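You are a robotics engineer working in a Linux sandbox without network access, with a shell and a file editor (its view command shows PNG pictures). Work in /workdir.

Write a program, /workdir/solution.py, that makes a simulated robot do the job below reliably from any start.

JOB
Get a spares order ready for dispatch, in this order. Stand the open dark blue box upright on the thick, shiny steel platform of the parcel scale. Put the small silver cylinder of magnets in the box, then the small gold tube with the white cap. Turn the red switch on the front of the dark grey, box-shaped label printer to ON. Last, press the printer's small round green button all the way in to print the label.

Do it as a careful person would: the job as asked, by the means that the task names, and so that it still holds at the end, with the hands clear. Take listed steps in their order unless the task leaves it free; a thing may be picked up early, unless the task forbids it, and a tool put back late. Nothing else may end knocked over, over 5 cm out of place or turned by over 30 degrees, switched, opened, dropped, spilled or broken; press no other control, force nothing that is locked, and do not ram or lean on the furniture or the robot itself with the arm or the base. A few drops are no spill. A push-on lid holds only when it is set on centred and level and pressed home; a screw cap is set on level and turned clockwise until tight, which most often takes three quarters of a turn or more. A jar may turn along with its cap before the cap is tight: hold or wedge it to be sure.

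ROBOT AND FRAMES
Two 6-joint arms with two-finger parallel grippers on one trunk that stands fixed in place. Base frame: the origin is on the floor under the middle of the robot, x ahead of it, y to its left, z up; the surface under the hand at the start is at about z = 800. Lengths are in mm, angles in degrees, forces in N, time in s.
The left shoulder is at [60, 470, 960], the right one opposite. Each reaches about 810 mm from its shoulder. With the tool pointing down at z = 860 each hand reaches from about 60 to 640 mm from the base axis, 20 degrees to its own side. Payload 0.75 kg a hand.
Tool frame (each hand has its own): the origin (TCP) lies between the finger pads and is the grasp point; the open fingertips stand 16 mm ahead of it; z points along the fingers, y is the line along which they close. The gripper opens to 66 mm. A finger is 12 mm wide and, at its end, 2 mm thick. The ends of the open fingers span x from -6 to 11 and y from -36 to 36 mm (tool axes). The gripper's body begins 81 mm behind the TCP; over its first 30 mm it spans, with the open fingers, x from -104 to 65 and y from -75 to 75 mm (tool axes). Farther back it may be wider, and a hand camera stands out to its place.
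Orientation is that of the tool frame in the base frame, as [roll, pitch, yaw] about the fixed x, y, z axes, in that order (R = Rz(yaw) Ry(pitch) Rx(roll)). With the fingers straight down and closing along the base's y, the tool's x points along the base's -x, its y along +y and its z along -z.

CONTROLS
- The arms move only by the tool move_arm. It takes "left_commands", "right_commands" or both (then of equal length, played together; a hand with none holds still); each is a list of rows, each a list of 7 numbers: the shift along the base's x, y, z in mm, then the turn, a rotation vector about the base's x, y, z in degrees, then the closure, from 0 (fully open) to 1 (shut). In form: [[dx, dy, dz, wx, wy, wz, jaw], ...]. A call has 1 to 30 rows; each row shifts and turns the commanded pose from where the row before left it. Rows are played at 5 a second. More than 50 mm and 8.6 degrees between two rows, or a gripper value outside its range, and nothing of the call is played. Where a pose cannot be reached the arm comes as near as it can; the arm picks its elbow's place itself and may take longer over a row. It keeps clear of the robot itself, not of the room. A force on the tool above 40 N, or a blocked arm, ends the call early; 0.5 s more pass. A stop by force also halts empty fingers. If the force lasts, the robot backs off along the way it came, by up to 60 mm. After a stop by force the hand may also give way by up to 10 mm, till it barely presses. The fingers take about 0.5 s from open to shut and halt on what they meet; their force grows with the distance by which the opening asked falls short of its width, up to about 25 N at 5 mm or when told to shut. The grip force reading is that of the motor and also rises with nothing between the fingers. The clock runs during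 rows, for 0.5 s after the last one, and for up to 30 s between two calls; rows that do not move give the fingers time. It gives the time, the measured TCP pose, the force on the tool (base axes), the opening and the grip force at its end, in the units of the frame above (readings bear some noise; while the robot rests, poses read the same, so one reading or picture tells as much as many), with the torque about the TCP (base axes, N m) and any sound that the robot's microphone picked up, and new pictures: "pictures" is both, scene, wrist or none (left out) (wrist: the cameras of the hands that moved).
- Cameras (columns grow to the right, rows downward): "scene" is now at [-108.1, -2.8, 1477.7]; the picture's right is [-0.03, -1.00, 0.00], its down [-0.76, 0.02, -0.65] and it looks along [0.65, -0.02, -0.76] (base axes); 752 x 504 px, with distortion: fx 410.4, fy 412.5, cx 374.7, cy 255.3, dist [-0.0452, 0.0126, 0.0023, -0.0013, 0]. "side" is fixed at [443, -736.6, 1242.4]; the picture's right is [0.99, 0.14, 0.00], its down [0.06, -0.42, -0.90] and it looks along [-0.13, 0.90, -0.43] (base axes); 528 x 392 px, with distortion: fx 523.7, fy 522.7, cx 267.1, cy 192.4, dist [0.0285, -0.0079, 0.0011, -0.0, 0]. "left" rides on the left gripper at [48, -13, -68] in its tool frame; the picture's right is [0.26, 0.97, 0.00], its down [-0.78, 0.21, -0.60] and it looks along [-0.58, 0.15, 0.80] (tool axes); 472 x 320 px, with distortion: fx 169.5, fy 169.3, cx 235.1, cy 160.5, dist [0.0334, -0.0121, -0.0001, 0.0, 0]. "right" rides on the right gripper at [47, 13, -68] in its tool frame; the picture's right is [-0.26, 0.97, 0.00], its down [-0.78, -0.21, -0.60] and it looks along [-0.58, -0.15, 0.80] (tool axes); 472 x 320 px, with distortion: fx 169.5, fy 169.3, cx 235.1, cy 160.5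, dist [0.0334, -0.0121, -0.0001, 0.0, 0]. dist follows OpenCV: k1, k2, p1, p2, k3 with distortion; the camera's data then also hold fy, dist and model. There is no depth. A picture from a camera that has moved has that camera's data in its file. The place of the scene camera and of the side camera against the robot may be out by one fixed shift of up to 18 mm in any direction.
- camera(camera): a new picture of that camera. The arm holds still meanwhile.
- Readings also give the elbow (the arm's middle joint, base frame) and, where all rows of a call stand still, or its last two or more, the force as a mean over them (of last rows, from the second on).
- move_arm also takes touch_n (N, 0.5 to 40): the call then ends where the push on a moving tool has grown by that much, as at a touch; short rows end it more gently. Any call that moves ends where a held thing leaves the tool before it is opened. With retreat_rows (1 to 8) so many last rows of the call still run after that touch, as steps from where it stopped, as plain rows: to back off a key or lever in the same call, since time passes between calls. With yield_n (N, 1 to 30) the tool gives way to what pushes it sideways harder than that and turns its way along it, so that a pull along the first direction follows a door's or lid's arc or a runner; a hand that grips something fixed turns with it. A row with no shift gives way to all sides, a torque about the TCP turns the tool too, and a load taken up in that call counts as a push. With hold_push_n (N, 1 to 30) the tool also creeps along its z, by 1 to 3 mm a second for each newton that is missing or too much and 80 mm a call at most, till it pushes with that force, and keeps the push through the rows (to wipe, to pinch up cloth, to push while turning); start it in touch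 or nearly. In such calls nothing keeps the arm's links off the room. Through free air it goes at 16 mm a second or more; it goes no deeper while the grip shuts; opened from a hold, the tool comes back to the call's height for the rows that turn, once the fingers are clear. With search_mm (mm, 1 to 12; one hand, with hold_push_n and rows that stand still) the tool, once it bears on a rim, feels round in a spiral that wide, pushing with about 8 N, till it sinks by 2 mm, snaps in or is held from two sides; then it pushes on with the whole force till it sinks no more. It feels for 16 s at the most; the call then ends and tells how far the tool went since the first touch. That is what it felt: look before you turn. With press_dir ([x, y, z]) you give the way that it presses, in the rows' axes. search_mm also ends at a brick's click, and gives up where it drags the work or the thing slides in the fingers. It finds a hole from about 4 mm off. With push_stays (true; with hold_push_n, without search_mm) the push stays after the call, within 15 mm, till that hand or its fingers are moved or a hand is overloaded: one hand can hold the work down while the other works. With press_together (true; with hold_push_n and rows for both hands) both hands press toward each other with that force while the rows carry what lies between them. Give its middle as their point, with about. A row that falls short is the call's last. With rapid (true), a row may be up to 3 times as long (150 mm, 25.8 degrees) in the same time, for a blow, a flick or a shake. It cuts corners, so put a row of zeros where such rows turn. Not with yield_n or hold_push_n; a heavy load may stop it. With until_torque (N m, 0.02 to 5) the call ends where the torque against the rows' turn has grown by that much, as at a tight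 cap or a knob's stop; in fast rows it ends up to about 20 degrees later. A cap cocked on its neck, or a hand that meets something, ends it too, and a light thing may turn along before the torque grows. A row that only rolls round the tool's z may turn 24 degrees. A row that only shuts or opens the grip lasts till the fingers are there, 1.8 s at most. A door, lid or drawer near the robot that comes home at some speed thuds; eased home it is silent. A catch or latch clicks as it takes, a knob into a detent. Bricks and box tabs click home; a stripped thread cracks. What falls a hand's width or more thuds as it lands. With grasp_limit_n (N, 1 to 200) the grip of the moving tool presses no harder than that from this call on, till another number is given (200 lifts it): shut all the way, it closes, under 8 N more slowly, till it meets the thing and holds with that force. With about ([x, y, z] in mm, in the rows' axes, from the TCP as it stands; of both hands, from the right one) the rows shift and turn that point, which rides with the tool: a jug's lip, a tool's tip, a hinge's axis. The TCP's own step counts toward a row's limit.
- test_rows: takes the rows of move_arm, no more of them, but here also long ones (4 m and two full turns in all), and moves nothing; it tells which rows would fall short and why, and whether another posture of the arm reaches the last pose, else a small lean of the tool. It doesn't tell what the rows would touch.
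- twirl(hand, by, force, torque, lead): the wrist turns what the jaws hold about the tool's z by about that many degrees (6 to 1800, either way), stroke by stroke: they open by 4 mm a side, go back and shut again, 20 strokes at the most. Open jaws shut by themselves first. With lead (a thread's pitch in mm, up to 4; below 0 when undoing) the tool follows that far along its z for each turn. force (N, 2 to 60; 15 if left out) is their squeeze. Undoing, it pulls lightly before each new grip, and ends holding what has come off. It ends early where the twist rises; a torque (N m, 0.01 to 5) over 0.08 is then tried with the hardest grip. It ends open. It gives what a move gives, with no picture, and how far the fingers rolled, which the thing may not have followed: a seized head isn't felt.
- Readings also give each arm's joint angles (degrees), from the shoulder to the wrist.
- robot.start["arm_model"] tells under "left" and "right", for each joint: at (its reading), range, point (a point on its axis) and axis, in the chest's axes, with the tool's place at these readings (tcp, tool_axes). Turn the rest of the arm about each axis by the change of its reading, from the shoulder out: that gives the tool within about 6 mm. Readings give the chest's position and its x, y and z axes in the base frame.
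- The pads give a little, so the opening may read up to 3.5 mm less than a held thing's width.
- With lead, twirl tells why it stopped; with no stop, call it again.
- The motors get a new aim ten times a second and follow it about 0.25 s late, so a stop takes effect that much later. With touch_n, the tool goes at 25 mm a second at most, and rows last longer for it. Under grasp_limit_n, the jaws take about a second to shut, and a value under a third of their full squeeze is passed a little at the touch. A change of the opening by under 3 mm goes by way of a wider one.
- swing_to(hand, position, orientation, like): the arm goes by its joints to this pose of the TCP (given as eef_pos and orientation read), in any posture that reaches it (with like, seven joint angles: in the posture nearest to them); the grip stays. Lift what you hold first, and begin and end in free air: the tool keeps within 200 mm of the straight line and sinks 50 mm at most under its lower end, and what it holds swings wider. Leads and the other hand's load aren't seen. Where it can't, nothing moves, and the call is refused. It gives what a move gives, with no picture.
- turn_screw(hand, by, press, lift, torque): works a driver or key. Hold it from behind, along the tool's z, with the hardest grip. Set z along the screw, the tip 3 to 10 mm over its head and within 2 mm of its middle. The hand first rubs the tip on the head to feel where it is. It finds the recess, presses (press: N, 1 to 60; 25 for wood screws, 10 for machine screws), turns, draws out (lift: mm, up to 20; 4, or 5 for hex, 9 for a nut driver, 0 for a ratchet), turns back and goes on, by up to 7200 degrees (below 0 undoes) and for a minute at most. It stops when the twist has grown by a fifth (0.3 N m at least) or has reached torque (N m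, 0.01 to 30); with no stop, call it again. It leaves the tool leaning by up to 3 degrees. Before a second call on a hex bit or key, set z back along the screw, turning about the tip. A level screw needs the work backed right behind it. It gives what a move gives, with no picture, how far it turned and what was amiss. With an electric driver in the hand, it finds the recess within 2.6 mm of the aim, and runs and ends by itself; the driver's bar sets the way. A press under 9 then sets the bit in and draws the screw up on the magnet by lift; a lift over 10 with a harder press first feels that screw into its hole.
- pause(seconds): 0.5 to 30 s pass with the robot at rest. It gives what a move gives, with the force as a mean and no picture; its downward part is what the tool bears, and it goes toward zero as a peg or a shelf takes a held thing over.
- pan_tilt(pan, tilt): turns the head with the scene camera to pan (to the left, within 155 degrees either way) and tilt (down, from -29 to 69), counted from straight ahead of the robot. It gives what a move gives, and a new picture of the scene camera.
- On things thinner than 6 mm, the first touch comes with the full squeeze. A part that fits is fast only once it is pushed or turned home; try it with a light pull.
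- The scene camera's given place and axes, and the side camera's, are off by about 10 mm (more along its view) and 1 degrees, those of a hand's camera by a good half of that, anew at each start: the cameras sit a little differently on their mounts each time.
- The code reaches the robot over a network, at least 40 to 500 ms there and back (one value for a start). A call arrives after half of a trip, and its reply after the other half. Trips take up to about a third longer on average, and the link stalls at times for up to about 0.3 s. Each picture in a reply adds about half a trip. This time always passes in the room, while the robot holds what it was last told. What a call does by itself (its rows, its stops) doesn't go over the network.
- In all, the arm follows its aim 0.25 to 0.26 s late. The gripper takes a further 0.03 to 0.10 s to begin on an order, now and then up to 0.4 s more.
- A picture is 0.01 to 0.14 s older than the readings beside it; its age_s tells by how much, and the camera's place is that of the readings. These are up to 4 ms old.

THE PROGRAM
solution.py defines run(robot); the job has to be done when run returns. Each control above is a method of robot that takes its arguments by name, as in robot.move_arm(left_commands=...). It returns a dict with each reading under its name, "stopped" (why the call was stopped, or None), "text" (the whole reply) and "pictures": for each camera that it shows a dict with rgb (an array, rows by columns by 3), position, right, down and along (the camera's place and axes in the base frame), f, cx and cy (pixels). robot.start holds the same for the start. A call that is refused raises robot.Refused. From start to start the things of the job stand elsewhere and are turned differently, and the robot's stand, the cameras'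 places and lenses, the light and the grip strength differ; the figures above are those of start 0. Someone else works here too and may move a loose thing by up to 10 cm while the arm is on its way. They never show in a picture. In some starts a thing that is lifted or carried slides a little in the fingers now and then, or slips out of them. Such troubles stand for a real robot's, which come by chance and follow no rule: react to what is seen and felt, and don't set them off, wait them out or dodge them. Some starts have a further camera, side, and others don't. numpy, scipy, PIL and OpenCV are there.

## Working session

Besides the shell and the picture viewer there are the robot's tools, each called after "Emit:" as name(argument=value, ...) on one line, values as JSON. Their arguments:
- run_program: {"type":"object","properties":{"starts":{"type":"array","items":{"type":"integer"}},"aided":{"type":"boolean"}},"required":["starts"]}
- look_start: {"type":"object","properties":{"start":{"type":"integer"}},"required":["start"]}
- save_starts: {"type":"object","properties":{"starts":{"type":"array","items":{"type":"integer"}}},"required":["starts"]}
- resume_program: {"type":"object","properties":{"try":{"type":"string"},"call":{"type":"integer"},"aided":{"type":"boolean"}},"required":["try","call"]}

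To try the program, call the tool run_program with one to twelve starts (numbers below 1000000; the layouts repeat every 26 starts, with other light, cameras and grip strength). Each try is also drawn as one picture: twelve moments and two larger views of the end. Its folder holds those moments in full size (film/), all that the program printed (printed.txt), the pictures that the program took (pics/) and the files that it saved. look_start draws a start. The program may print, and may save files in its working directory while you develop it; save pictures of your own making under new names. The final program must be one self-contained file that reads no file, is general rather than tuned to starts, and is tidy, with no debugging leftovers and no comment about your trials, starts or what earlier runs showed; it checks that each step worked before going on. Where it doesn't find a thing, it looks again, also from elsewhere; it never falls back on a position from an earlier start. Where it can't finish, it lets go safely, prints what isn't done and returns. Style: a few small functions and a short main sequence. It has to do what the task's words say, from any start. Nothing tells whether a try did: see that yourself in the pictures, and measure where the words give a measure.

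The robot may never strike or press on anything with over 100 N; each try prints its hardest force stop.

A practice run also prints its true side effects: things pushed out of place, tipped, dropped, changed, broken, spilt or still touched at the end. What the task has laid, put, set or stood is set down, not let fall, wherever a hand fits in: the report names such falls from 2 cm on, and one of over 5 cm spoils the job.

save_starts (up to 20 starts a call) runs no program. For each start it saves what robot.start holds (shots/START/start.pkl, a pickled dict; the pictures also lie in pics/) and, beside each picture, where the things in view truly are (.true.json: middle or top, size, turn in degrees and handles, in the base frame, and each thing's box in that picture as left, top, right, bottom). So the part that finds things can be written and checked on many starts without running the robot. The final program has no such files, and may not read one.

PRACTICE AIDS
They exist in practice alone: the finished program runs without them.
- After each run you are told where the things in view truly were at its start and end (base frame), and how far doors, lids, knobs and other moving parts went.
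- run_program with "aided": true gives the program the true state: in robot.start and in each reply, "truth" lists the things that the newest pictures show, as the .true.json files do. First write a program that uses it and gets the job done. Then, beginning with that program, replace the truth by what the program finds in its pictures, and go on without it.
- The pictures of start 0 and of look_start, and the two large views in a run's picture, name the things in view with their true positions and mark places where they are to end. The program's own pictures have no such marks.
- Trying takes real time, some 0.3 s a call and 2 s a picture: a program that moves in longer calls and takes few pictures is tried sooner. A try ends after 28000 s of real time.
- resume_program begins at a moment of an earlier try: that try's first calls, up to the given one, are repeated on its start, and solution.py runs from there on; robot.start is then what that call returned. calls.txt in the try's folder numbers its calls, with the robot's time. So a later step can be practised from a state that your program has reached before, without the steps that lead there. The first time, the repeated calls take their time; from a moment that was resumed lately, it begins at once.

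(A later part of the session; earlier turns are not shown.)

```bash
cd /workdir/dev && cat sol.py harness.py > ../solution.py && wc -l sol.py && cat harness.py
```

```text
879 sol.py


# ==== development harness
import pickle as _pk, traceback as _tb
np.set_printoptions(precision=1, suppress=True, linewidth=200)
_OUT = open('out.txt', 'w'); _LOG = []; _N = [0]
def _log(*a): print(f'[{_N[0]}]', *a, file=_OUT, flush=True)
def _fmt(x):
    if isinstance(x, Solid): return f'S({x.pos} {x.yaw:.0f} {x.half})'
    if isinstance(x, Grasp): return f'G({x.offset} {x.yaw} {x.tilt})'
    if isinstance(x, Rotation): return f'R{x.as_euler("xyz", degrees=True)}'
    if isinstance(x, Arm): return x.side
    if isinstance(x, dict): return '{' + ' '.join(f'{k}:{_fmt(v)}' for k, v in x.items()) + '}'
    if isinstance(x, (View, Job)) or callable(x): return ''
    if isinstance(x, tuple): return ' '.join(map(_fmt, x))
    if isinstance(x, (float, np.floating)): return f'{x:.2f}'
    return str(x)
def _trace(owner, name):
    f = owner[name] if isinstance(owner, dict) else getattr(owner, name)
    def g(*a, **k):
        try: r = f(*a, **k)
        except Exception as e: _log(name, 'RAISED', e); raise
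        s = a[0]
        extra = f'| {s.pos} F{s.force} w{s.width}' if isinstance(s, Arm) else ''
        if name == 'play': 
            if not (a[1][3:].any() and not a[1][:3].any() or s.reply['stopped'] or 'heard' in s.reply or any('reach' in k for k in s.reply)): return r
            extra += f' T{(s.torque*100)} {_fmt(s.rot)} j{s.reply[s.side+"_joint angles"][4:]} {s.reply.get("heard","")} {[v for k,v in s.reply.items() if "reach" in k]}'
        _log(name, _fmt(tuple(x for x in a if not isinstance(x, dict) and not (isinstance(x, np.ndarray) and x.size > 9))), k or '', '->', _fmt(r), extra)
        return r
    owner.__setitem__(name, g) if isinstance(owner, dict) else setattr(owner, name, g)
for _n in 'fit find_again find_plate find_button pointer_angle camera_shift best_grasp relay_spot scale_spot seen_in_box find_on_platform'.split():
    if _n in globals(): _trace(globals(), _n)
for _n in 'play move grip swing'.split(): _trace(Arm, _n)
if hasattr(Job, 'survey'): _trace(Job, 'survey')
class _Robot:
    def __init__(s, r): s.r = r; s.start = r.start; s.Refused = r.Refused; _LOG.append((0, 'start', {}, r.start))
    def __getattr__(s, n):
        def g(**k):
            _N[0] += 1; r = getattr(s.r, n)(**k); _LOG.append((_N[0], n, k, r)); return r
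        return g
_run = run
def run(robot):
    try: _run(_Robot(robot))
    except Exception: print(_tb.format_exc()[-900:])
    finally: _pk.dump(_LOG, open('calls.pkl', 'wb'))
```

```bash
cd /workdir/dev && sed -n 1,450p sol.py
```

```text
"""Pack a spares order on the parcel scale, switch the label printer on and print the label.

The head camera finds the things roughly. A hand's own camera guides the last stretch, since the
arms' readings are off. Lengths are in mm, angles in degrees, forces in N.
"""
import contextlib
import itertools
from collections import deque, namedtuple
from operator import itemgetter

import cv2
import numpy as np
from numpy.linalg import norm
from scipy.ndimage import map_coordinates
from scipy.spatial.transform import Rotation

UP = np.array([0.0, 0.0, 1.0])
BENCH = 800.0
PLATFORM_TOP = BENCH + 59
BOX_FLOOR = PLATFORM_TOP + 4
HALF = {'box': (70, 50, 22.5), 'magnets': (9, 9, 20), 'tube': (8, 8, 25),
        'platform': (148, 168, 0), 'plate': (0, 39, 39), 'button': (5, 11, 11)}
HELD_WIDTH = {'box': (0.9, 6), 'magnets': (14.5, 20), 'tube': (13, 18)}
OPENING = {'box': 30, 'magnets': 42, 'tube': 42}
SWITCH_HEIGHT = BENCH + 75
KNOB_FRONT = np.array([-26, 0, 0])      # from the middle of the yellow plate behind the switch
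BUTTON = np.array([-12, -122, -15])     # likewise
ON = 45                                 # where the switch then points, clockwise from straight up
WIDE_OPEN = 66
REACH = 576                             # shoulder to wrist; a straighter arm reads false forces
HAND_LENGTH = 200                       # wrist to grasp point
HANGING = [12, -25, 0, 113, 0, 91, 12]  # postures of the right arm
FLIPPED = [35, 0, 0, 110, 60, -40, -40]
RATING = itemgetter(0)                  # of a (rating, choice) pair


class Setback(Exception):
    """A step did not go as planned."""


class Unseen(Setback):
    """The thing is not in the pictures."""


class NoGrasp(Setback):
    """This arm has no way to take the thing."""


# ---------------------------------------------------------------- geometry

def turn(axes, angles):
    return Rotation.from_euler(axes, angles, degrees=True)


def tool(yaw=0, tilt=0, bank=0):
    """Fingers down, then swung sideways by bank and out by tilt toward the heading yaw."""
    return turn('xyz', [bank, 180 - tilt, yaw])


def wrap(angle, period=360):
    return (angle + period / 2) % period - period / 2


def heading(vector):
    return np.degrees(np.arctan2(vector[1], vector[0]))


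class Solid(namedtuple('Solid', 'pos yaw half lean', defaults=[(0, 0)])):
    """A block or rod: its middle, turn about the vertical, half sizes and seeming roll and pitch."""

    def at(self, offset):
        return self.pos + turn('z', self.yaw).apply(offset)

    def gap(self, points, axes=3):
        """How far outside each point lies; with two axes, as seen from above."""
        return (abs(turn('z', -self.yaw).apply(points - self.pos)) - self.half)[..., :axes].max(axis=-1)


class Grasp(namedtuple('Grasp', 'offset yaw tilt bank', defaults=[0])):
    """The place and turn of a hand against the thing that it holds."""

    def pose(self, thing, height=0):
        return thing.at(self.offset) + height * UP, tool(thing.yaw + self.yaw, self.tilt, self.bank)


def apart(point, others):
    return all(norm(point - other) > 25 for other in others)


def block(half, n=2):
    return np.array(list(itertools.product(np.linspace(-1, 1, n), repeat=3))) * half


def rod(half):
    rims = [(end, np.cos(a), np.sin(a)) for end in (-1, 1) for a in np.arange(16) * np.pi / 8]
    return np.roll(rims, np.argmax(abs(half - np.median(half))), axis=1) * half


def fingers(width):
    """Points on each of the two fingers, in the tool's frame."""
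    one = np.array([(x, width / 2 + y, 16 - back) for back in (0, 10, 20, 35, 50, 70)
                    for x in (-6 - 0.4 * back, 0, 6 + 0.35 * back) for y in (0, 3 + 0.35 * back)])
    return np.array([one, one * (1, -1, 1)])


def hand(width):
    body = list(itertools.product((-104, -50, 0, 40), (-75, -25, 25, 75), [-81]))
    camera = [(x, y, z) for x, z in ((45, -50), (65, -68)) for y in (-25, 0, 25)]
    return np.vstack([*fingers(width), body, camera])


# ---------------------------------------------------------------- pictures

def ramp(x, low, high):
    return np.clip((x - low) / (high - low), 0, 1)


def blur(image, sigma):
    return cv2.GaussianBlur(image, (0, 0), sigma)


def morph(image, operation, *size):
    """With one size the kernel is a disc, with two a bar."""
    kernel = np.ones(size) if size[1:] else cv2.getStructuringElement(cv2.MORPH_ELLIPSE, (int(size[0]) | 1,) * 2)
    return cv2.morphologyEx(image, operation, kernel)


def specks(image, reach):
    """What stands out in an image without stretching that far both ways along any line."""
    y, x = np.mgrid[-reach:reach + 1, -reach:reach + 1]
    bars = [(abs(x * np.sin(a) - y * np.cos(a)) <= 0.5) & (np.hypot(x, y) <= reach)
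            for a in np.radians(range(0, 180, 15))]
    return np.min([cv2.morphologyEx(image, cv2.MORPH_TOPHAT, np.uint8(bar)) for bar in bars], axis=0)


def sample(image, pixels):
    return map_coordinates(image, [pixels[..., 1], pixels[..., 0]], order=1)


def paint(size, pixels):
    """The mask of the convex hull of some pixels."""
    return cv2.fillConvexPoly(np.zeros(size, np.uint8), cv2.convexHull(np.int32(16 * pixels)), 1, shift=4)


def blobs(mask, least):
    """The middles of a mask's patches, the largest first."""
    _, _, stats, middles = cv2.connectedComponentsWithStats(np.uint8(mask))
    return [middles[i] for i in np.argsort(-stats[:, 4]) if i and stats[i, 4] >= least]


class View:
    """A picture as maps of brightness and of log colour ratios, with its camera."""

    def __init__(self, picture, shift=(0, 0, 0), hiding=()):
        self.axes = np.array([picture[k] for k in ('right', 'down', 'along')])
        self.pos = picture['position'] + np.dot(shift, self.axes)
        self.lens = np.array([[picture['f'], 0, picture['cx']], [0, picture['fy'], picture['cy']], [0, 0, 1]])
        self.dist = np.float64(picture['dist'])
        r, g, b = np.log(blur(np.float32(picture['rgb']), 0.8) + 8).transpose(2, 0, 1)
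        self.light, self.red, self.blue = np.exp(g), r - g, b - g
        self.warm = r - b - np.percentile((r - b)[g >= np.percentile(g, 60)], 25)  # zero on the bench
        self.clear = np.ones_like(g)
        for points in hiding:
            self.clear[self.mask(points)] = 0
        self.clear = morph(self.clear, cv2.MORPH_ERODE, 5, 5)

    def pixels(self, points):
        c = (points - self.pos) @ self.axes.T
        flat = c[..., :2] / np.maximum(c[..., 2:], 5)
        r2 = np.minimum((flat ** 2).sum(axis=-1, keepdims=True), 3)
        return flat * (1 + self.dist[0] * r2 + self.dist[1] * r2 ** 2) @ self.lens[:2, :2] + self.lens[:2, 2]

    def mask(self, points):
        return paint(self.light.shape, self.pixels(points)) > 0

    def on_plane(self, pixel, point, normal=UP):
        ray = np.append(cv2.undistortPoints(np.float64([pixel]), self.lens, self.dist), 1) @ self.axes
        return self.pos + ray * ((point - self.pos) @ normal) / (ray @ normal)

    def scale(self, point):
        return self.lens[0, 0] / max((point - self.pos) @ self.axes[2], 40)


def maximise(score, spread):
    """Cross-entropy search round zero, with a slight liking for small values."""
    rng, mean, cov = np.random.default_rng(0), np.zeros(len(spread)), np.eye(len(spread))
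    for _ in range(20):
        x = rng.multivariate_normal(mean, cov, 150)
        top = x[np.argsort(0.002 * (x ** 2).sum(axis=1) - score(x * spread))[:20]]
        cov = 0.4 * cov + 0.6 * (top - mean).T @ (top - mean) / len(top)
        mean = top.mean(axis=0)
    return mean * spread


def fit(view, cue, shape, guess, spread, recentre=True):
    """Shift and turn a solid till its silhouette covers a patch of the cue: (overlap, solid)."""
    window = np.clip(view.pixels(guess.pos + block(np.add(max(guess.half), spread[:3]))), 0, cue.shape[::-1])
    corner, zoom = window.min(axis=0), 160 / (np.ptp(window, axis=0) + 1)
    patch, clear = (cv2.warpAffine(image, np.c_[np.diag(zoom), -zoom * corner], (160, 160))
                    for image in (cue * view.clear, view.clear))
    gain, points = 2 * patch - clear, shape(guess.half)

    def silhouettes(x):
        axes = turn('xyz', x[:, 3:] + [0, 0, guess.yaw]).as_matrix()
        pixels = view.pixels(guess.pos + x[:, None, :3] + points @ axes.transpose(0, 2, 1))
        return [paint(patch.shape, p) for p in (pixels - corner) * zoom]

    area = silhouettes(np.zeros((1, 6)))[0].sum() + 1.0
    change = maximise(lambda x: [np.vdot(gain, mask) / area for mask in silhouettes(x)], spread)
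    found = Solid(guess.pos + change[:3], guess.yaw + change[5], guess.half, tuple(change[3:5]))
    if recentre and norm(change[:3]) > max(spread[:3]):
        return fit(view, cue, shape, found, spread, recentre=False)
    inside = silhouettes(change[None])[0]
    around = cv2.dilate(inside, np.ones((21, 21))) - inside
    overlap = np.vdot(patch, inside) / (np.vdot(clear, inside) + np.vdot(patch, around) + 0.05 * area)
    return overlap, found


def best(rated, least=-np.inf):
    rating, choice = max(rated, key=RATING, default=(least, None))
    return choice if rating > least else None


def darkness(view):
    return ramp(view.light, 130, 50) * ramp(view.blue, 0.17, 0.07)


def blueness(view):
    return ramp(view.blue, 0.03, 0.17)


def camera_shift(view, pos, rot, dark):
    """How far a hand camera sits from its given place, told by the edges of the open fingers."""
    tip = np.array([(-16.5, 36.6, -14), (-5.75, 33, 16), (5.75, 33, 16), (10.2, 47.5, -9)])
    tips = pos + np.array([tip, tip[::-1] * (1, -1, 1)]) @ rot.as_matrix().T
    points = np.linspace(tips[:, :-1], tips[:, 1:], 10)[1:-1]
    along = np.diff(view.pixels(tips), axis=1)
    inward = along[..., ::-1] * (-1, 1) / norm(along, axis=2, keepdims=True)

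    def contrast(shifts):
        pixels = view.pixels(points - (shifts @ view.axes)[:, None, None, None])
        steps = [sample(dark, pixels + k * inward) - sample(dark, pixels - k * inward) for k in (1, 2, 4, 8)]
        return np.mean(steps, axis=(0, 2, 3, 4))

    return maximise(contrast, (7, 7, 10))


# ---------------------------------------------------------------- finding things

def find_platform(view):
    bright = ramp(view.light / np.percentile(view.light, 75), 0.35, 0.5)
    steel = ramp(view.warm, 0.02, 0.09) * ramp(view.warm, 0.4, 0.3) * bright
    cue = np.maximum(steel, blueness(view) / 2)
    patches = cv2.erode(np.uint8(blur(steel, 1.5) > 0.6), np.ones((15, 15)))
    places = [view.on_plane(p, PLATFORM_TOP * UP) for p in blobs(patches, 500)]
    return best([fit(view, cue, block, Solid(p, 0, HALF['platform']), (35, 35, 0.2, 0.3, 0.3, 8))
                 for p in places if 300 < p[0] < 900 and -50 < p[1] < 600], 0.5)


def find_printer(view):
    """The plate of that red switch which has a green button beside it."""
    knobs = [view.on_plane(p, SWITCH_HEIGHT * UP) for p in blobs(view.red > 0.55, 30)]
    buttons = [view.on_plane(p, (SWITCH_HEIGHT + BUTTON[2]) * UP)
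               for p in blobs((view.red < -0.4) & (view.blue < -0.2), 20)]
    pair = best([(-norm(button - knob - BUTTON * (0, 1, 1)), (knob, button))
                 for knob in knobs for button in buttons], -40)
    if pair:
        knob = Solid(pair[0], heading(pair[0] - pair[1]) - 90, HALF['plate'])
        return knob._replace(pos=knob.at(-KNOB_FRONT / 2))


def find_plate(view, guess):
    cue = morph(ramp(view.warm, 0.3, 0.7), cv2.MORPH_CLOSE, 9, 9)
    return best([fit(view, cue, block, guess, (25, 30, 30, 4, 3, 3))], 0.75)


def find_button(view, guess):
    cue = ramp(view.red, -0.2, -0.5) * ramp(view.blue, -0.08, -0.2)
    return best([fit(view, cue, rod, guess, (2, 15, 15, 0.1, 2, 2))], 0.55)


def pointer_angle(view, plate):
    """Where the white line on the knob points, clockwise from straight up."""
    white = ramp(view.warm, 0.7, 0.2)

    def whiteness(x):
        line = np.multiply.outer(np.linspace(4, 16, 7), turn('x', x[:, :1]).apply(UP)) + x * (0, 1, 1)
        pixels = view.pixels(plate.at(KNOB_FRONT + line.reshape(-1, 3)))
        return sample(white, pixels).reshape(7, -1).mean(axis=0)

    return wrap(maximise(whiteness, (45, 1, 1))[0] - plate.lean[0])


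def support(view, pixel, half, platform):
    """Where a thing seen at this pixel is, resting on the platform or else on the bench."""
    high = view.on_plane(pixel, (PLATFORM_TOP + half[2]) * UP)
    return high if platform.gap(high, 2) < 0 else view.on_plane(pixel, (BENCH + half[2]) * UP)


def find_box(view, platform, guess=None):
    cue, spread = blueness(view), (30, 30, 1, 2, 2, 30)
    places = [support(view, p, HALF['box'], platform) for p in blobs(cue > 0.7, 300)[:2]]
    anywhere = (fit(view, cue, block, Solid(p, yaw, HALF['box']), spread)
                for p in places if norm(p[:2]) < 900 for yaw in (0, 60, 120))
    expected = guess and best([fit(view, cue, block, guess, (20, 20, 1, 2, 2, 6))], 0.72)
    return expected or best(anywhere, 0.65)


def rod_cue(view, floor, size):
    """What tells a metal rod (size: its radius in pixels) from the bench, platform or box under it."""
    reach = int(4.4 * size) + 1
    span = 2 * reach + 1
    if floor < PLATFORM_TOP - 20:
        metal = np.maximum(ramp(view.warm, 0, 0.15), ramp(view.light, 240, 280))
        return ramp(specks(metal * view.clear, reach), 0.08, 0.4)
    if floor < BOX_FLOOR - 2:
        beside_box = view.clear * (morph(blueness(view), cv2.MORPH_CLOSE, span, span) < 0.5)
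        glints = ramp(morph(np.log(view.light), cv2.MORPH_TOPHAT, 3 * size), 0.12, 0.3)
        metal = np.maximum(glints, ramp(view.warm, 0.22, 0.35)) * beside_box
        metal = morph(morph(metal, cv2.MORPH_CLOSE, size), cv2.MORPH_OPEN, size)
    else:
        metal = morph(ramp(view.blue, 0.14, 0.04), cv2.MORPH_TOPHAT, span, span)
    return specks(metal * view.clear, reach)


def golden(view, thing):
    gold = view.warm[view.mask(thing.at(rod(thing.half)))] > 0.33
    return gold.sum() > 0.04 * gold.size


def rod_name(view, thing):
    """The tube shows gold, or from above its white cap; the top of the magnets is dark."""
    top = view.mask(thing.at(rod(thing.half)[16:]))
    around = view.mask(thing.at(rod(np.add(thing.half, 14)))) & ~top
    capped = (thing.half[2] > thing.half[0] and top.any()
              and np.median(view.light[top]) > 1.25 * np.percentile(view.light[around], 80))
    return 'tube' if capped or golden(view, thing) else 'magnets'


def fit_rod(view, cue, name, near, pixel):
    """Standing or lying, whichever suits better; from afar the two look alike."""
    radius, _, length = HALF[name]
    lying, bonus, fits = (length, radius, radius), 0.02 if view.scale(near) > 0.6 else -0.06, []
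    for yaw, half in (0, HALF[name]), (0, lying), (90, lying):
        guess = Solid(view.on_plane(pixel, near + half[2] * UP), yaw, half)
        overlap, thing = fit(view, cue, rod, guess, (10, 10, 0, 1, 1, 45 * (half == lying)))
        fits.append((overlap + bonus * (half == lying), thing))
    return max(fits, key=RATING)


def find_rods(view, name, near, allowed):
    """Rods of about this one's size at allowed places on the floor through near, the surest first."""
    size, rods = HALF[name][0] * view.scale(near + HALF[name][2] * UP), []
    cue = rod_cue(view, near[2], size)
    spots = blur(cue, size)
    rows, columns = np.nonzero((spots == morph(spots, cv2.MORPH_DILATE, 5 * size)) & (spots > 0.12))
    peaks = [p for p in np.c_[columns, rows][np.argsort(-spots[rows, columns])]
             if allowed(view.on_plane(p, near + 15 * UP))]
    for rating, thing in sorted((fit_rod(view, cue, name, near, p) for p in peaks[:4]), key=RATING, reverse=True):
        seen_alike = [view.on_plane(view.pixels(other.pos), thing.pos) for other in rods]
        if rating > 0.42 and allowed(thing.pos) and apart(thing.pos, seen_alike):
            rods.append(thing)
    return rods


def find_rod(view, name, near, allowed):
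    return next((thing for thing in find_rods(view, name, near, allowed) if rod_name(view, thing) == name), None)


def find_loose_rod(view, name, world, dismissed):
    platform, printer = world['platform'], obstacles(world)['printer']
    others = [*dismissed, *(world[k].pos for k in ('box', 'magnets') if k in world)]

    def on_bench(p):
        seen_high = view.on_plane(view.pixels(p), (PLATFORM_TOP - 15) * UP)
        return (-300 < p[0] - platform.pos[0] < 150 and abs(p[1]) < 480 and apart(p, others)
                and printer.gap(p, 2) > 30 and min(platform.gap([p, seen_high], 2)) > 2)

    def on_platform(p):
        return platform.gap(p, 2) < -5 and apart(p, others)

    middle = view.lens[:2, 2]
    return (find_rod(view, name, view.on_plane(middle, BENCH * UP), on_bench)
            or find_rod(view, name, view.on_plane(middle, PLATFORM_TOP * UP), on_platform))


def seen_in_box(view, name, box):
    """From above the tube may show no gold; then it counts as the second rod."""
    rods = find_rods(view, name, np.append(box.pos[:2], BOX_FLOOR), lambda p: box.gap(p, 2) < 0)
    return len(rods) > 1 or any(golden(view, thing) == (name == 'tube') for thing in rods)


def find_again(view, name, world):
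    """A closer sight of a thing that is roughly known."""
    old = world[name]
    if name == 'box':
        new = find_box(view, world['platform'], old)
    else:
        new = find_rod(view, name, old.pos - old.half[2] * UP, lambda p: norm(p - old.pos) < 70)
    if not new:
        raise Unseen(f'lost sight of the {name}')
    return new._replace(yaw=old.yaw + wrap(new.yaw - old.yaw, 180))


# ---------------------------------------------------------------- the arms

class Arm:
    def __init__(self, robot, side):
        self.robot, self.side, self.opening = robot, side, WIDE_OPEN
        self.shoulder = np.add(robot.start['chest position'], robot.start['arm_model'][side]['point'][1])
        self.home = np.array([280, 0.9 * self.shoulder[1], BENCH + 260])
        self.aim, self.dark, self.shift = tool(), 1.0, np.zeros(3)
        self.look()

    def read(self, reply):
        self.reply, self.width = reply, reply[f'{self.side}_width']
        self.pos, angles, self.force, self.torque = (
            np.array(reply[f'{self.side}_{k}']) for k in ('eef_pos', 'orientation', 'force', 'ft_torque'))
        self.rot, self.clicked = turn('xyz', angles), 'click' in reply.get('heard', '')
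        if reply['stopped'] and 'asked' not in reply['stopped']:
            raise Setback(reply['stopped'])

    def play(self, step, count, **options):
        """Repeat a step; true if a touch that was watched for ended it."""
        row = [*map(float, step), 1 - self.opening / WIDE_OPEN]
        for left in range(count, 0, -30):
            self.read(self.robot.move_arm(**{f'{self.side}_commands': [row] * min(left, 30)}, **options))
            if self.reply['stopped']:
                return True
        return False

    def move(self, pos, rot=None, within=10, step=25):
        """Go straight to a pose, making up for the soft joints; the hand leans out if it is too far."""
        self.aim = self.aim if rot is None else rot
        lean = [0, min(0, self.slack(pos, self.aim)) / HAND_LENGTH, 0]
        rot = Rotation.from_rotvec(turn('z', heading(self.wrist(pos, self.aim))).apply(lean)) * self.aim
        for _ in range(8):
            gap = np.r_[pos - self.pos, (rot * self.rot.inv()).as_rotvec(degrees=True)]
            count = int(max(norm(gap[:3]) / step, norm(gap[3:]) / 6)) + 1
            self.play(gap / count, count)
            if norm(pos - self.pos) < within:
                break

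    def swing(self, pos, rot, posture):
        self.aim = rot
        self.read(self.robot.swing_to(hand=self.side, position=pos.tolist(), like=posture,
                                      orientation=rot.as_euler('xyz', degrees=True).tolist()))

    def grip(self, opening):
        self.opening = opening
```

```bash
cd /workdir/dev && sed -n 450,900p sol.py
```

```text
        self.opening = opening
        self.play(np.zeros(6), 2)

    def look(self, *load):
        """The hand camera's view, without the fingers and the load (points in the tool's frame)."""
        self.play(np.zeros(6), 1, pictures='wrist')
        picture = self.reply['pictures'][self.side]
        if self.opening == WIDE_OPEN:
            view = View(picture)
            self.dark = np.minimum(self.dark, darkness(view))
            self.shift = camera_shift(view, self.pos, self.rot, self.dark)
        return View(picture, self.shift, [self.pos + self.rot.apply(p) for p in (*fingers(self.width), *load)])

    def wrist(self, pos, rot):
        return pos - rot.apply(HAND_LENGTH * UP) - self.shoulder

    def slack(self, pos, rot):
        """How much farther out than this pose the arm reaches."""
        wrist = self.wrist(pos, rot)
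        return np.sqrt(REACH ** 2 - wrist[2] ** 2) - norm(wrist[:2])

    def reaches(self, grasp, thing, spare=0):
        pos, rot = grasp.pose(thing, 65)
        roll = wrap(thing.yaw + grasp.yaw - heading(pos - self.shoulder))
        return abs(roll) < 100 and self.slack(pos, rot) > spare

    def lower(self, pos, stage):
        """Sink to pos by short stages, or till the hand or its load is felt to land."""
        for _ in range(int((self.pos[2] - pos[2]) / stage) + 12):
            height = self.pos[2]
            self.move(np.append(pos[:2], max(pos[2], height - stage)), within=np.inf)
            if norm(self.pos - pos) < stage / 3 or (height - self.pos[2] < stage / 2 and self.force[2] > 13):
                break

    def holds(self):
        return self.opening == 0 and self.width > 0.9

    def withdraw(self):
        """Let go, and draw the fingers clear before they open wide."""
        if self.holds():
            self.grip(min(WIDE_OPEN, self.width + 20))
        back = self.rot.apply(-UP)
        self.move(self.pos + 70 * (UP if back[2] > 0.7 else back), self.rot, step=12)
        self.grip(WIDE_OPEN)

    def parked(self):
        return norm(self.pos - self.home) < 50

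    def park(self):
        if not self.parked():
            self.move(np.append(self.pos[:2], max(self.pos[2], BENCH + 160)), within=25)
            self.move(self.home, tool(), step=35, within=40)


# ---------------------------------------------------------------- planning

def shifted(world, shift):
    return {name: solid._replace(pos=solid.pos + shift * (1, 1, 0)) for name, solid in world.items()}


def obstacles(world):
    platform, plate = world['platform'], world['plate']
    return {**world, 'platform': Solid(platform.at([28, 0, -30]), platform.yaw, (188, 170, 30)),
            'plate': Solid(plate.at(KNOB_FRONT / 2), plate.yaw, (13, 20, 20)),
            'printer': Solid(plate.at([105, -52, 0]), plate.yaw, (105, 100, 75)),
            'tray': Solid(plate.at([-42, -52, -62]), plate.yaw, (43, 57, 13))}


def clearance(points, name, world):
    return np.min([solid.gap(points) for other, solid in obstacles(world).items() if other != name], axis=0)


def grasps(name, thing):
    """The ways to hold a thing, with their costs: a box by a wall, a rod across its axis."""
    if name == 'box':
        for wall, along, side, tilt in itertools.product(range(4), (0, -0.2, 0.2, -0.4, 0.4), (90, -90), range(0, 33, 8)):
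            out, shift = thing.half[wall % 2] - 1, along * thing.half[1 - wall % 2]
            offset = turn('z', 90 * wall).apply([out, shift, 8])
            yield tilt + abs(shift) + out / 2, Grasp(offset, 90 * wall + side, tilt)
    elif thing.half == HALF[name]:
        for yaw, tilt in itertools.product(range(0, 360, 15), (0, 8, 16)):
            yield abs(tilt - 4), Grasp((thing.half[2] - 13) * UP, yaw, tilt)
    else:
        for yaw, skew, tilt, bank in itertools.product((0, 180), (0, -20, 20), (0, 8, 16, 24), (0, -18, 18)):
            yield tilt + abs(skew) + abs(bank), Grasp((17 - thing.half[2]) * UP, yaw + skew, tilt, bank)


def best_grasp(arm, name, world, spare=0):
    """The handiest grasp that keeps the hand clear of the other things."""
    thing, shape, rated = world[name], hand(OPENING[name]), []
    for cost, grasp in grasps(name, thing):
        if arm.reaches(grasp, thing, spare):
            pos, rot = grasp.pose(thing)
            room = clearance(pos + rot.apply(shape), name, world).min()
            roll = abs(wrap(thing.yaw + grasp.yaw - heading(pos - arm.shoulder)))
            change = np.degrees((rot * arm.rot.inv()).magnitude())
            if room > spare / 3 - 8:
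                rated.append((-cost - 0.1 * (roll + change) - 4 * max(0, 20 - room), grasp))
    return best(rated)


def relay_spot(left, right, name, world, grasp):
    """A free place on the bench where the right hand can leave a thing for the left one."""
    thing, scale_x, rated = world[name], world['platform'].pos[0], []
    for x, y, spin in itertools.product(range(-250, -60, 20), range(-140, 100, 20), range(-60, 91, 30)):
        spot = Solid(np.array([scale_x + x, y, thing.pos[2]]), thing.yaw + spin, thing.half)
        pos, rot = grasp.pose(spot)
        body = spot.at(block(spot.half, 7))
        if right.reaches(grasp, spot, -10) and body[:, 0].min() > scale_x - 270:
            room = clearance(np.vstack([body, pos + rot.apply(hand(OPENING[name]))]), name, world).min()
            far = max(0, 40 - left.slack(spot.pos + 70 * UP, tool()))
            if room > 12:
                rated.append((min(room, 60) - 0.5 * far - 0.05 * abs(spin) - 0.1 * abs(x + 180), spot))
    if not rated:
        raise Setback(f'no room to pass the {name} to the left hand')
    spots = [spot for _, spot in sorted(rated, key=RATING, reverse=True)[:60]]
    return next((spot for spot in spots if best_grasp(left, name, {**world, name: spot}, 35)), spots[0])


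def overhang(world):
    return world['platform'].gap(world['box'].at(block(HALF['box'])), 2).max()


def scale_spot(arm, platform, grasp):
    """The box's place on the platform: clear of the display, and in reach for filling."""
    middle = platform.at([-25, 0, HALF['box'][2]])
    middle += np.clip(norm((middle - arm.shoulder)[:2]) - 510, 0, 45) * np.array([-0.3, 1, 0])
    spots = [Solid(middle, platform.yaw + hand_yaw - grasp.yaw, HALF['box']) for hand_yaw in (-90, 0)]
    return max(spots, key=lambda spot: min(0, arm.slack(*grasp.pose(spot))) + abs(wrap(spot.yaw, 180)) / 9)


# ---------------------------------------------------------------- handling

def pick(arm, name, world):
    """Home in on a thing and take it. Gives the grasp, and the world as this arm finds it."""
    for height, drift in (90, 60), (65, 30), (42, 12):
        grasp, expected = best_grasp(arm, name, world), world[name]
        if not grasp:
            raise NoGrasp(f'no way to grasp the {name}')
        arm.move(*grasp.pose(expected, height), within=drift / 4)
        seen = find_again(arm.look(), name, world)
        shift = seen.at(grasp.offset) - expected.at(grasp.offset)
        if norm(shift[:2]) > drift:
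            raise Setback(f'the {name} moved')
        world = {**shifted(world, shift), name: seen}
    if seen.half != expected.half:
        raise Setback(f'unsure whether the {name} stands or lies')
    pos, arm.aim = grasp.pose(seen)
    arm.grip(OPENING[name])
    arm.lower(pos, 8)
    if norm(arm.pos - pos) > 7:
        raise Setback(f'the fingers met something above the {name}')
    arm.grip(0)
    check_hold(arm, name)
    return grasp._replace(bank=0), world


def check_hold(arm, name):
    if not HELD_WIDTH[name][0] < arm.width < HELD_WIDTH[name][1]:
        raise Setback(f'no good hold of the {name}')


def carry(arm, pos, rot):
    """Lift the load to the height of pos and go there, turning it only on the second half."""
    arm.move(np.append(arm.pos[:2], pos[2]), within=6, step=15)
    halfway = (arm.pos + pos) / 2
    arm.move(halfway, within=np.inf, step=20)
    arm.move(pos, rot, within=5, step=20)


def set_down(arm, pos, rot):
    arm.move(np.append(pos[:2], arm.pos[2]), rot, within=4)
    arm.lower(pos + 16 * UP, 10)
    arm.lower(pos - 10 * UP, 4)
    arm.withdraw()


def over_box(box, back=30, height=85):
    """From here the hand camera sees the whole box."""
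    yaw = wrap(box.yaw + 60, 180) - 60
    return box._replace(yaw=yaw).at([-back, 0, height]), yaw


def put_in_box(arm, name, world, grasp):
    box, half = world['box'], world[name].half
    pos, rot = grasp.pose(Solid(np.zeros(3), 0, half))
    load = rot.inv().apply(rod(np.add(half, 2)) - pos)
    vantage, yaw = over_box(box)
    carry(arm, vantage, tool(yaw, grasp.tilt))
    for _ in range(3):
        seen = find_again(arm.look(load), 'box', {**world, 'box': box})
        box, moved = seen, norm(seen.pos - box.pos)
        vantage, yaw = over_box(box)
        if moved < 20:
            break
        arm.move(vantage, tool(yaw, grasp.tilt))
    slot = box._replace(yaw=yaw).at([30 if name == 'magnets' else -30, 0, 0])
    slot[2] = BOX_FLOOR + half[2]
    set_down(arm, *grasp.pose(Solid(slot, yaw - grasp.yaw, half)))


def before_printer(plate):
    return plate.at([-150, -50, 100]), tool(plate.yaw, 60)


def aim_at_plate(arm, plate, offset, rot):
    """Bring the hand to a place before the switch's plate, and find the plate from there."""
    arm.move(plate.at(offset), rot, within=5)
    view = arm.look()
    seen = find_plate(view, plate)
    if not seen:
        raise Unseen('lost sight of the switch')
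    return seen._replace(yaw=plate.yaw), pointer_angle(view, seen)


def aim_at_knob(arm, plate, back, roll):
    return aim_at_plate(arm, plate, KNOB_FRONT + [-back, 0, back / 5], tool(plate.yaw, 75) * turn('z', roll))


def pinch_knob(arm, plate, angle):
    """Shut the fingers on the knob's bar, short of its hub. Gives the plate as seen from close by."""
    roll = angle + plate.lean[0]
    for back, opening in (65, WIDE_OPEN), (32, 36):
        arm.grip(opening)
        plate, _ = aim_at_knob(arm, plate, back, roll)
    for back in 5, 9, 13:
        arm.move(plate.at(KNOB_FRONT + [-back, 0, 1]), within=1.5, step=5)
        arm.grip(0)
        if 7 < arm.width < 17:
            return plate
        arm.grip(36)
    raise Setback('no good hold of the switch')


def turn_knob(arm, angle):
    """Roll the hand, going along with the knob's sideways pull, till the knob is at its stop."""
    axis, last, free = arm.rot.apply(UP), arm.pos, arm.torque
    while angle < ON + 16:
        far, clicked = angle < ON - 24, arm.clicked
        step, pull, last = 9 if far else 3, arm.pos - last, arm.pos
        arm.play(np.r_[pull, step * axis] / 2, 2)
        angle, free = angle + step, arm.torque if far else free
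        if (clicked and not far) or (free - arm.torque) @ axis > 0.5:
            break
    for opening in 24, 0:  # a strained arm drags the knob back as it lets go; a fresh pinch rights it
        arm.grip(opening)
    arm.withdraw()


def aim_at_button(arm, plate):
    button = Solid(plate.at(BUTTON), plate.yaw, HALF['button'])
    for back, opening in (85, WIDE_OPEN), (45, 30):
        arm.grip(opening)
        arm.move(button.at([-back, 0, back / 4]), tool(plate.yaw, 60), within=back / 15)
        button = find_button(arm.look(), button)
        if not button:
            raise Unseen('lost sight of the button')
        button = button._replace(yaw=plate.yaw)
    return button


def press_button(arm, button):
    """Push with the shut fingers till the button has clicked and meets its stop."""
    arm.grip(0)
    arm.move(button.at([-30, 0, 8]), within=2)
    clicked = False
    for _ in range(5):
        felt = arm.play(np.r_[button.at([3, 0, 0]) - button.pos, 0, 0, 0], 6, touch_n=14)
        clicked |= arm.clicked
        if felt and clicked:
            return
    raise Setback('the button did not go all the way in')


class Job:
    def __init__(self, robot):
        self.robot, self.left, self.right = robot, Arm(robot, 'left'), Arm(robot, 'right')
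        self.arm, self.glances = self.left, deque([(0, 50), (15, 56), (-15, 56)])
        self.dismissed = []  # places of seeming rods that a hand did not find
        self.plate = None    # the switch's plate, while the right hand is at the printer

    def views(self):
        """Pictures of the bench: from the head, then from each hand."""
        self.left.park()
        self.right.park()
        for pan, tilt in self.glances:
            yield View(self.robot.pan_tilt(pan=pan, tilt=tilt)['pictures']['scene'])
        for arm, x, y in (self.left, 490, 150), (self.left, 490, 370), (self.right, 420, -200):
            arm.move(np.array([x, y, BENCH + 220]))
            view = arm.look()
            arm.park()
            yield view

    def survey(self, *wanted):
        """Where the things are, looking on till the wanted ones are found."""
        world = {}
        for view in self.views():
            finders = {'platform': lambda: find_platform(view), 'plate': lambda: find_printer(view),
                       'box': lambda: find_box(view, world['platform']),
                       'magnets': lambda: find_loose_rod(view, 'magnets', world, self.dismissed),
                       'tube': lambda: find_loose_rod(view, 'tube', world, self.dismissed)}
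            for name, find in finders.items():
                found = world.get(name) or find()
                if found:
                    world[name] = found
                elif name in ('platform', 'plate'):
                    break
            if {'plate', *wanted} <= set(world):
                return world
        self.dismissed.clear()
        raise Unseen('could not find the ' + ', '.join({'platform', 'plate', *wanted} - set(world)))

    def let_go(self):
        """Set down what the busy hand holds, and draw the hand clear."""
        arm = self.arm
        if arm.holds() and not self.plate:
            arm.lower(np.append(arm.pos[:2], BENCH + 15), 6)
        if not arm.parked():
            arm.withdraw()
        if self.plate:
            arm.move(*before_printer(self.plate))
            arm.swing(arm.home, tool(), HANGING)
            self.plate = None

    def take(self, name, world):
        """Get a thing into the left hand, by way of the right one if it is too far off."""
        self.arm = self.left
        if best_grasp(self.left, name, world, 35) or not best_grasp(self.right, name, world, 20):
            with contextlib.suppress(NoGrasp):
                return pick(self.left, name, world)
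        self.left.park()
        self.arm = self.right
        grasp, world = pick(self.right, name, world)
        spot = relay_spot(self.left, self.right, name, world, grasp)
        carry(self.right, *grasp.pose(spot, 70))
        set_down(self.right, *grasp.pose(spot))
        world = self.survey('box', name)
        self.arm = self.left
        return pick(self.left, name, world)

    def stand_box(self, leeway=-8):
        """Stand the box on the platform, unless it is there already. Gives the world as it is then."""
        world = self.survey('box')
        if overhang(world) > leeway:
            grasp, world = self.take('box', world)
            spot = scale_spot(self.left, world['platform'], grasp)
            carry(self.left, *grasp.pose(spot, 35))
            set_down(self.left, *grasp.pose(spot))
            world = self.survey('box')
        if overhang(world) > leeway:
            raise Setback('the box is not on the platform')
        return world

    def packed(self, name, world):
        """Look into the box from above, then at a slant."""
        self.arm = self.left
        for back, height in (30, 110), (85, 95):
            vantage, yaw = over_box(world['box'], back, height)
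            self.left.move(vantage, tool(yaw))
            view = self.left.look()
            if seen_in_box(view, name, find_again(view, 'box', world)):
                return True
        return False

    def pack(self, name):
        world = self.stand_box(leeway=35)
        if name not in world:
            if self.packed(name, world):
                return
            world = self.survey('box', name)
        try:
            grasp, world = self.take(name, world)
        except (Unseen, NoGrasp):
            self.dismissed.append(world[name].pos)
            raise
        put_in_box(self.left, name, world, grasp)
        if not self.packed(name, world):
            raise Setback(f'did not see the {name} in the box')

    def face_printer(self):
        """Bring the right hand before the switch, and read the switch's angle."""
        arm = self.arm = self.right
        if not self.plate:
            self.plate = self.survey()['plate']
            arm.look()
            arm.swing(*before_printer(self.plate), FLIPPED)
        self.plate, angle = aim_at_plate(arm, self.plate, [-120, -10, 50], tool(self.plate.yaw, 62))
        return angle

    def switch_on(self):
        angle = self.face_printer()
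        for tolerance in 4, 4, 10:
            plate = pinch_knob(self.right, self.plate, angle)
            turn_knob(self.right, angle)
            _, angle = aim_at_knob(self.right, plate, 60, ON)
            if angle > ON - tolerance:
                return
        raise Setback('the switch is not at ON')

    def print_label(self):
        if self.face_printer() < ON - 12:
            self.switch_on()
        press_button(self.right, aim_at_button(self.right, self.plate))

    def attempt(self, step, tries=7):
        for _ in range(tries):
            try:
                step()
                return True
            except (Setback, self.robot.Refused, ValueError, IndexError, cv2.error) as trouble:
                print(f'Setback: {trouble}')
                if step != self.let_go:
                    self.attempt(self.let_go, 3)
                    self.glances.rotate()
        return False


def run(robot):
    job = Job(robot)
    steps = {'stand the box on the scale': job.stand_box,
             'put the magnets in the box': lambda: job.pack('magnets'),
             'put the tube in the box': lambda: job.pack('tube'),
             'switch the printer on': job.switch_on,
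             'press the print button': job.print_label,
             'draw the hands clear': job.let_go}
    for done, step in enumerate(steps.values()):
        if not job.attempt(step):
            print('Not done: ' + '; '.join(list(steps)[done:]))
            return
    print('The order is packed, the printer is on and its button was pressed all the way in.')
```

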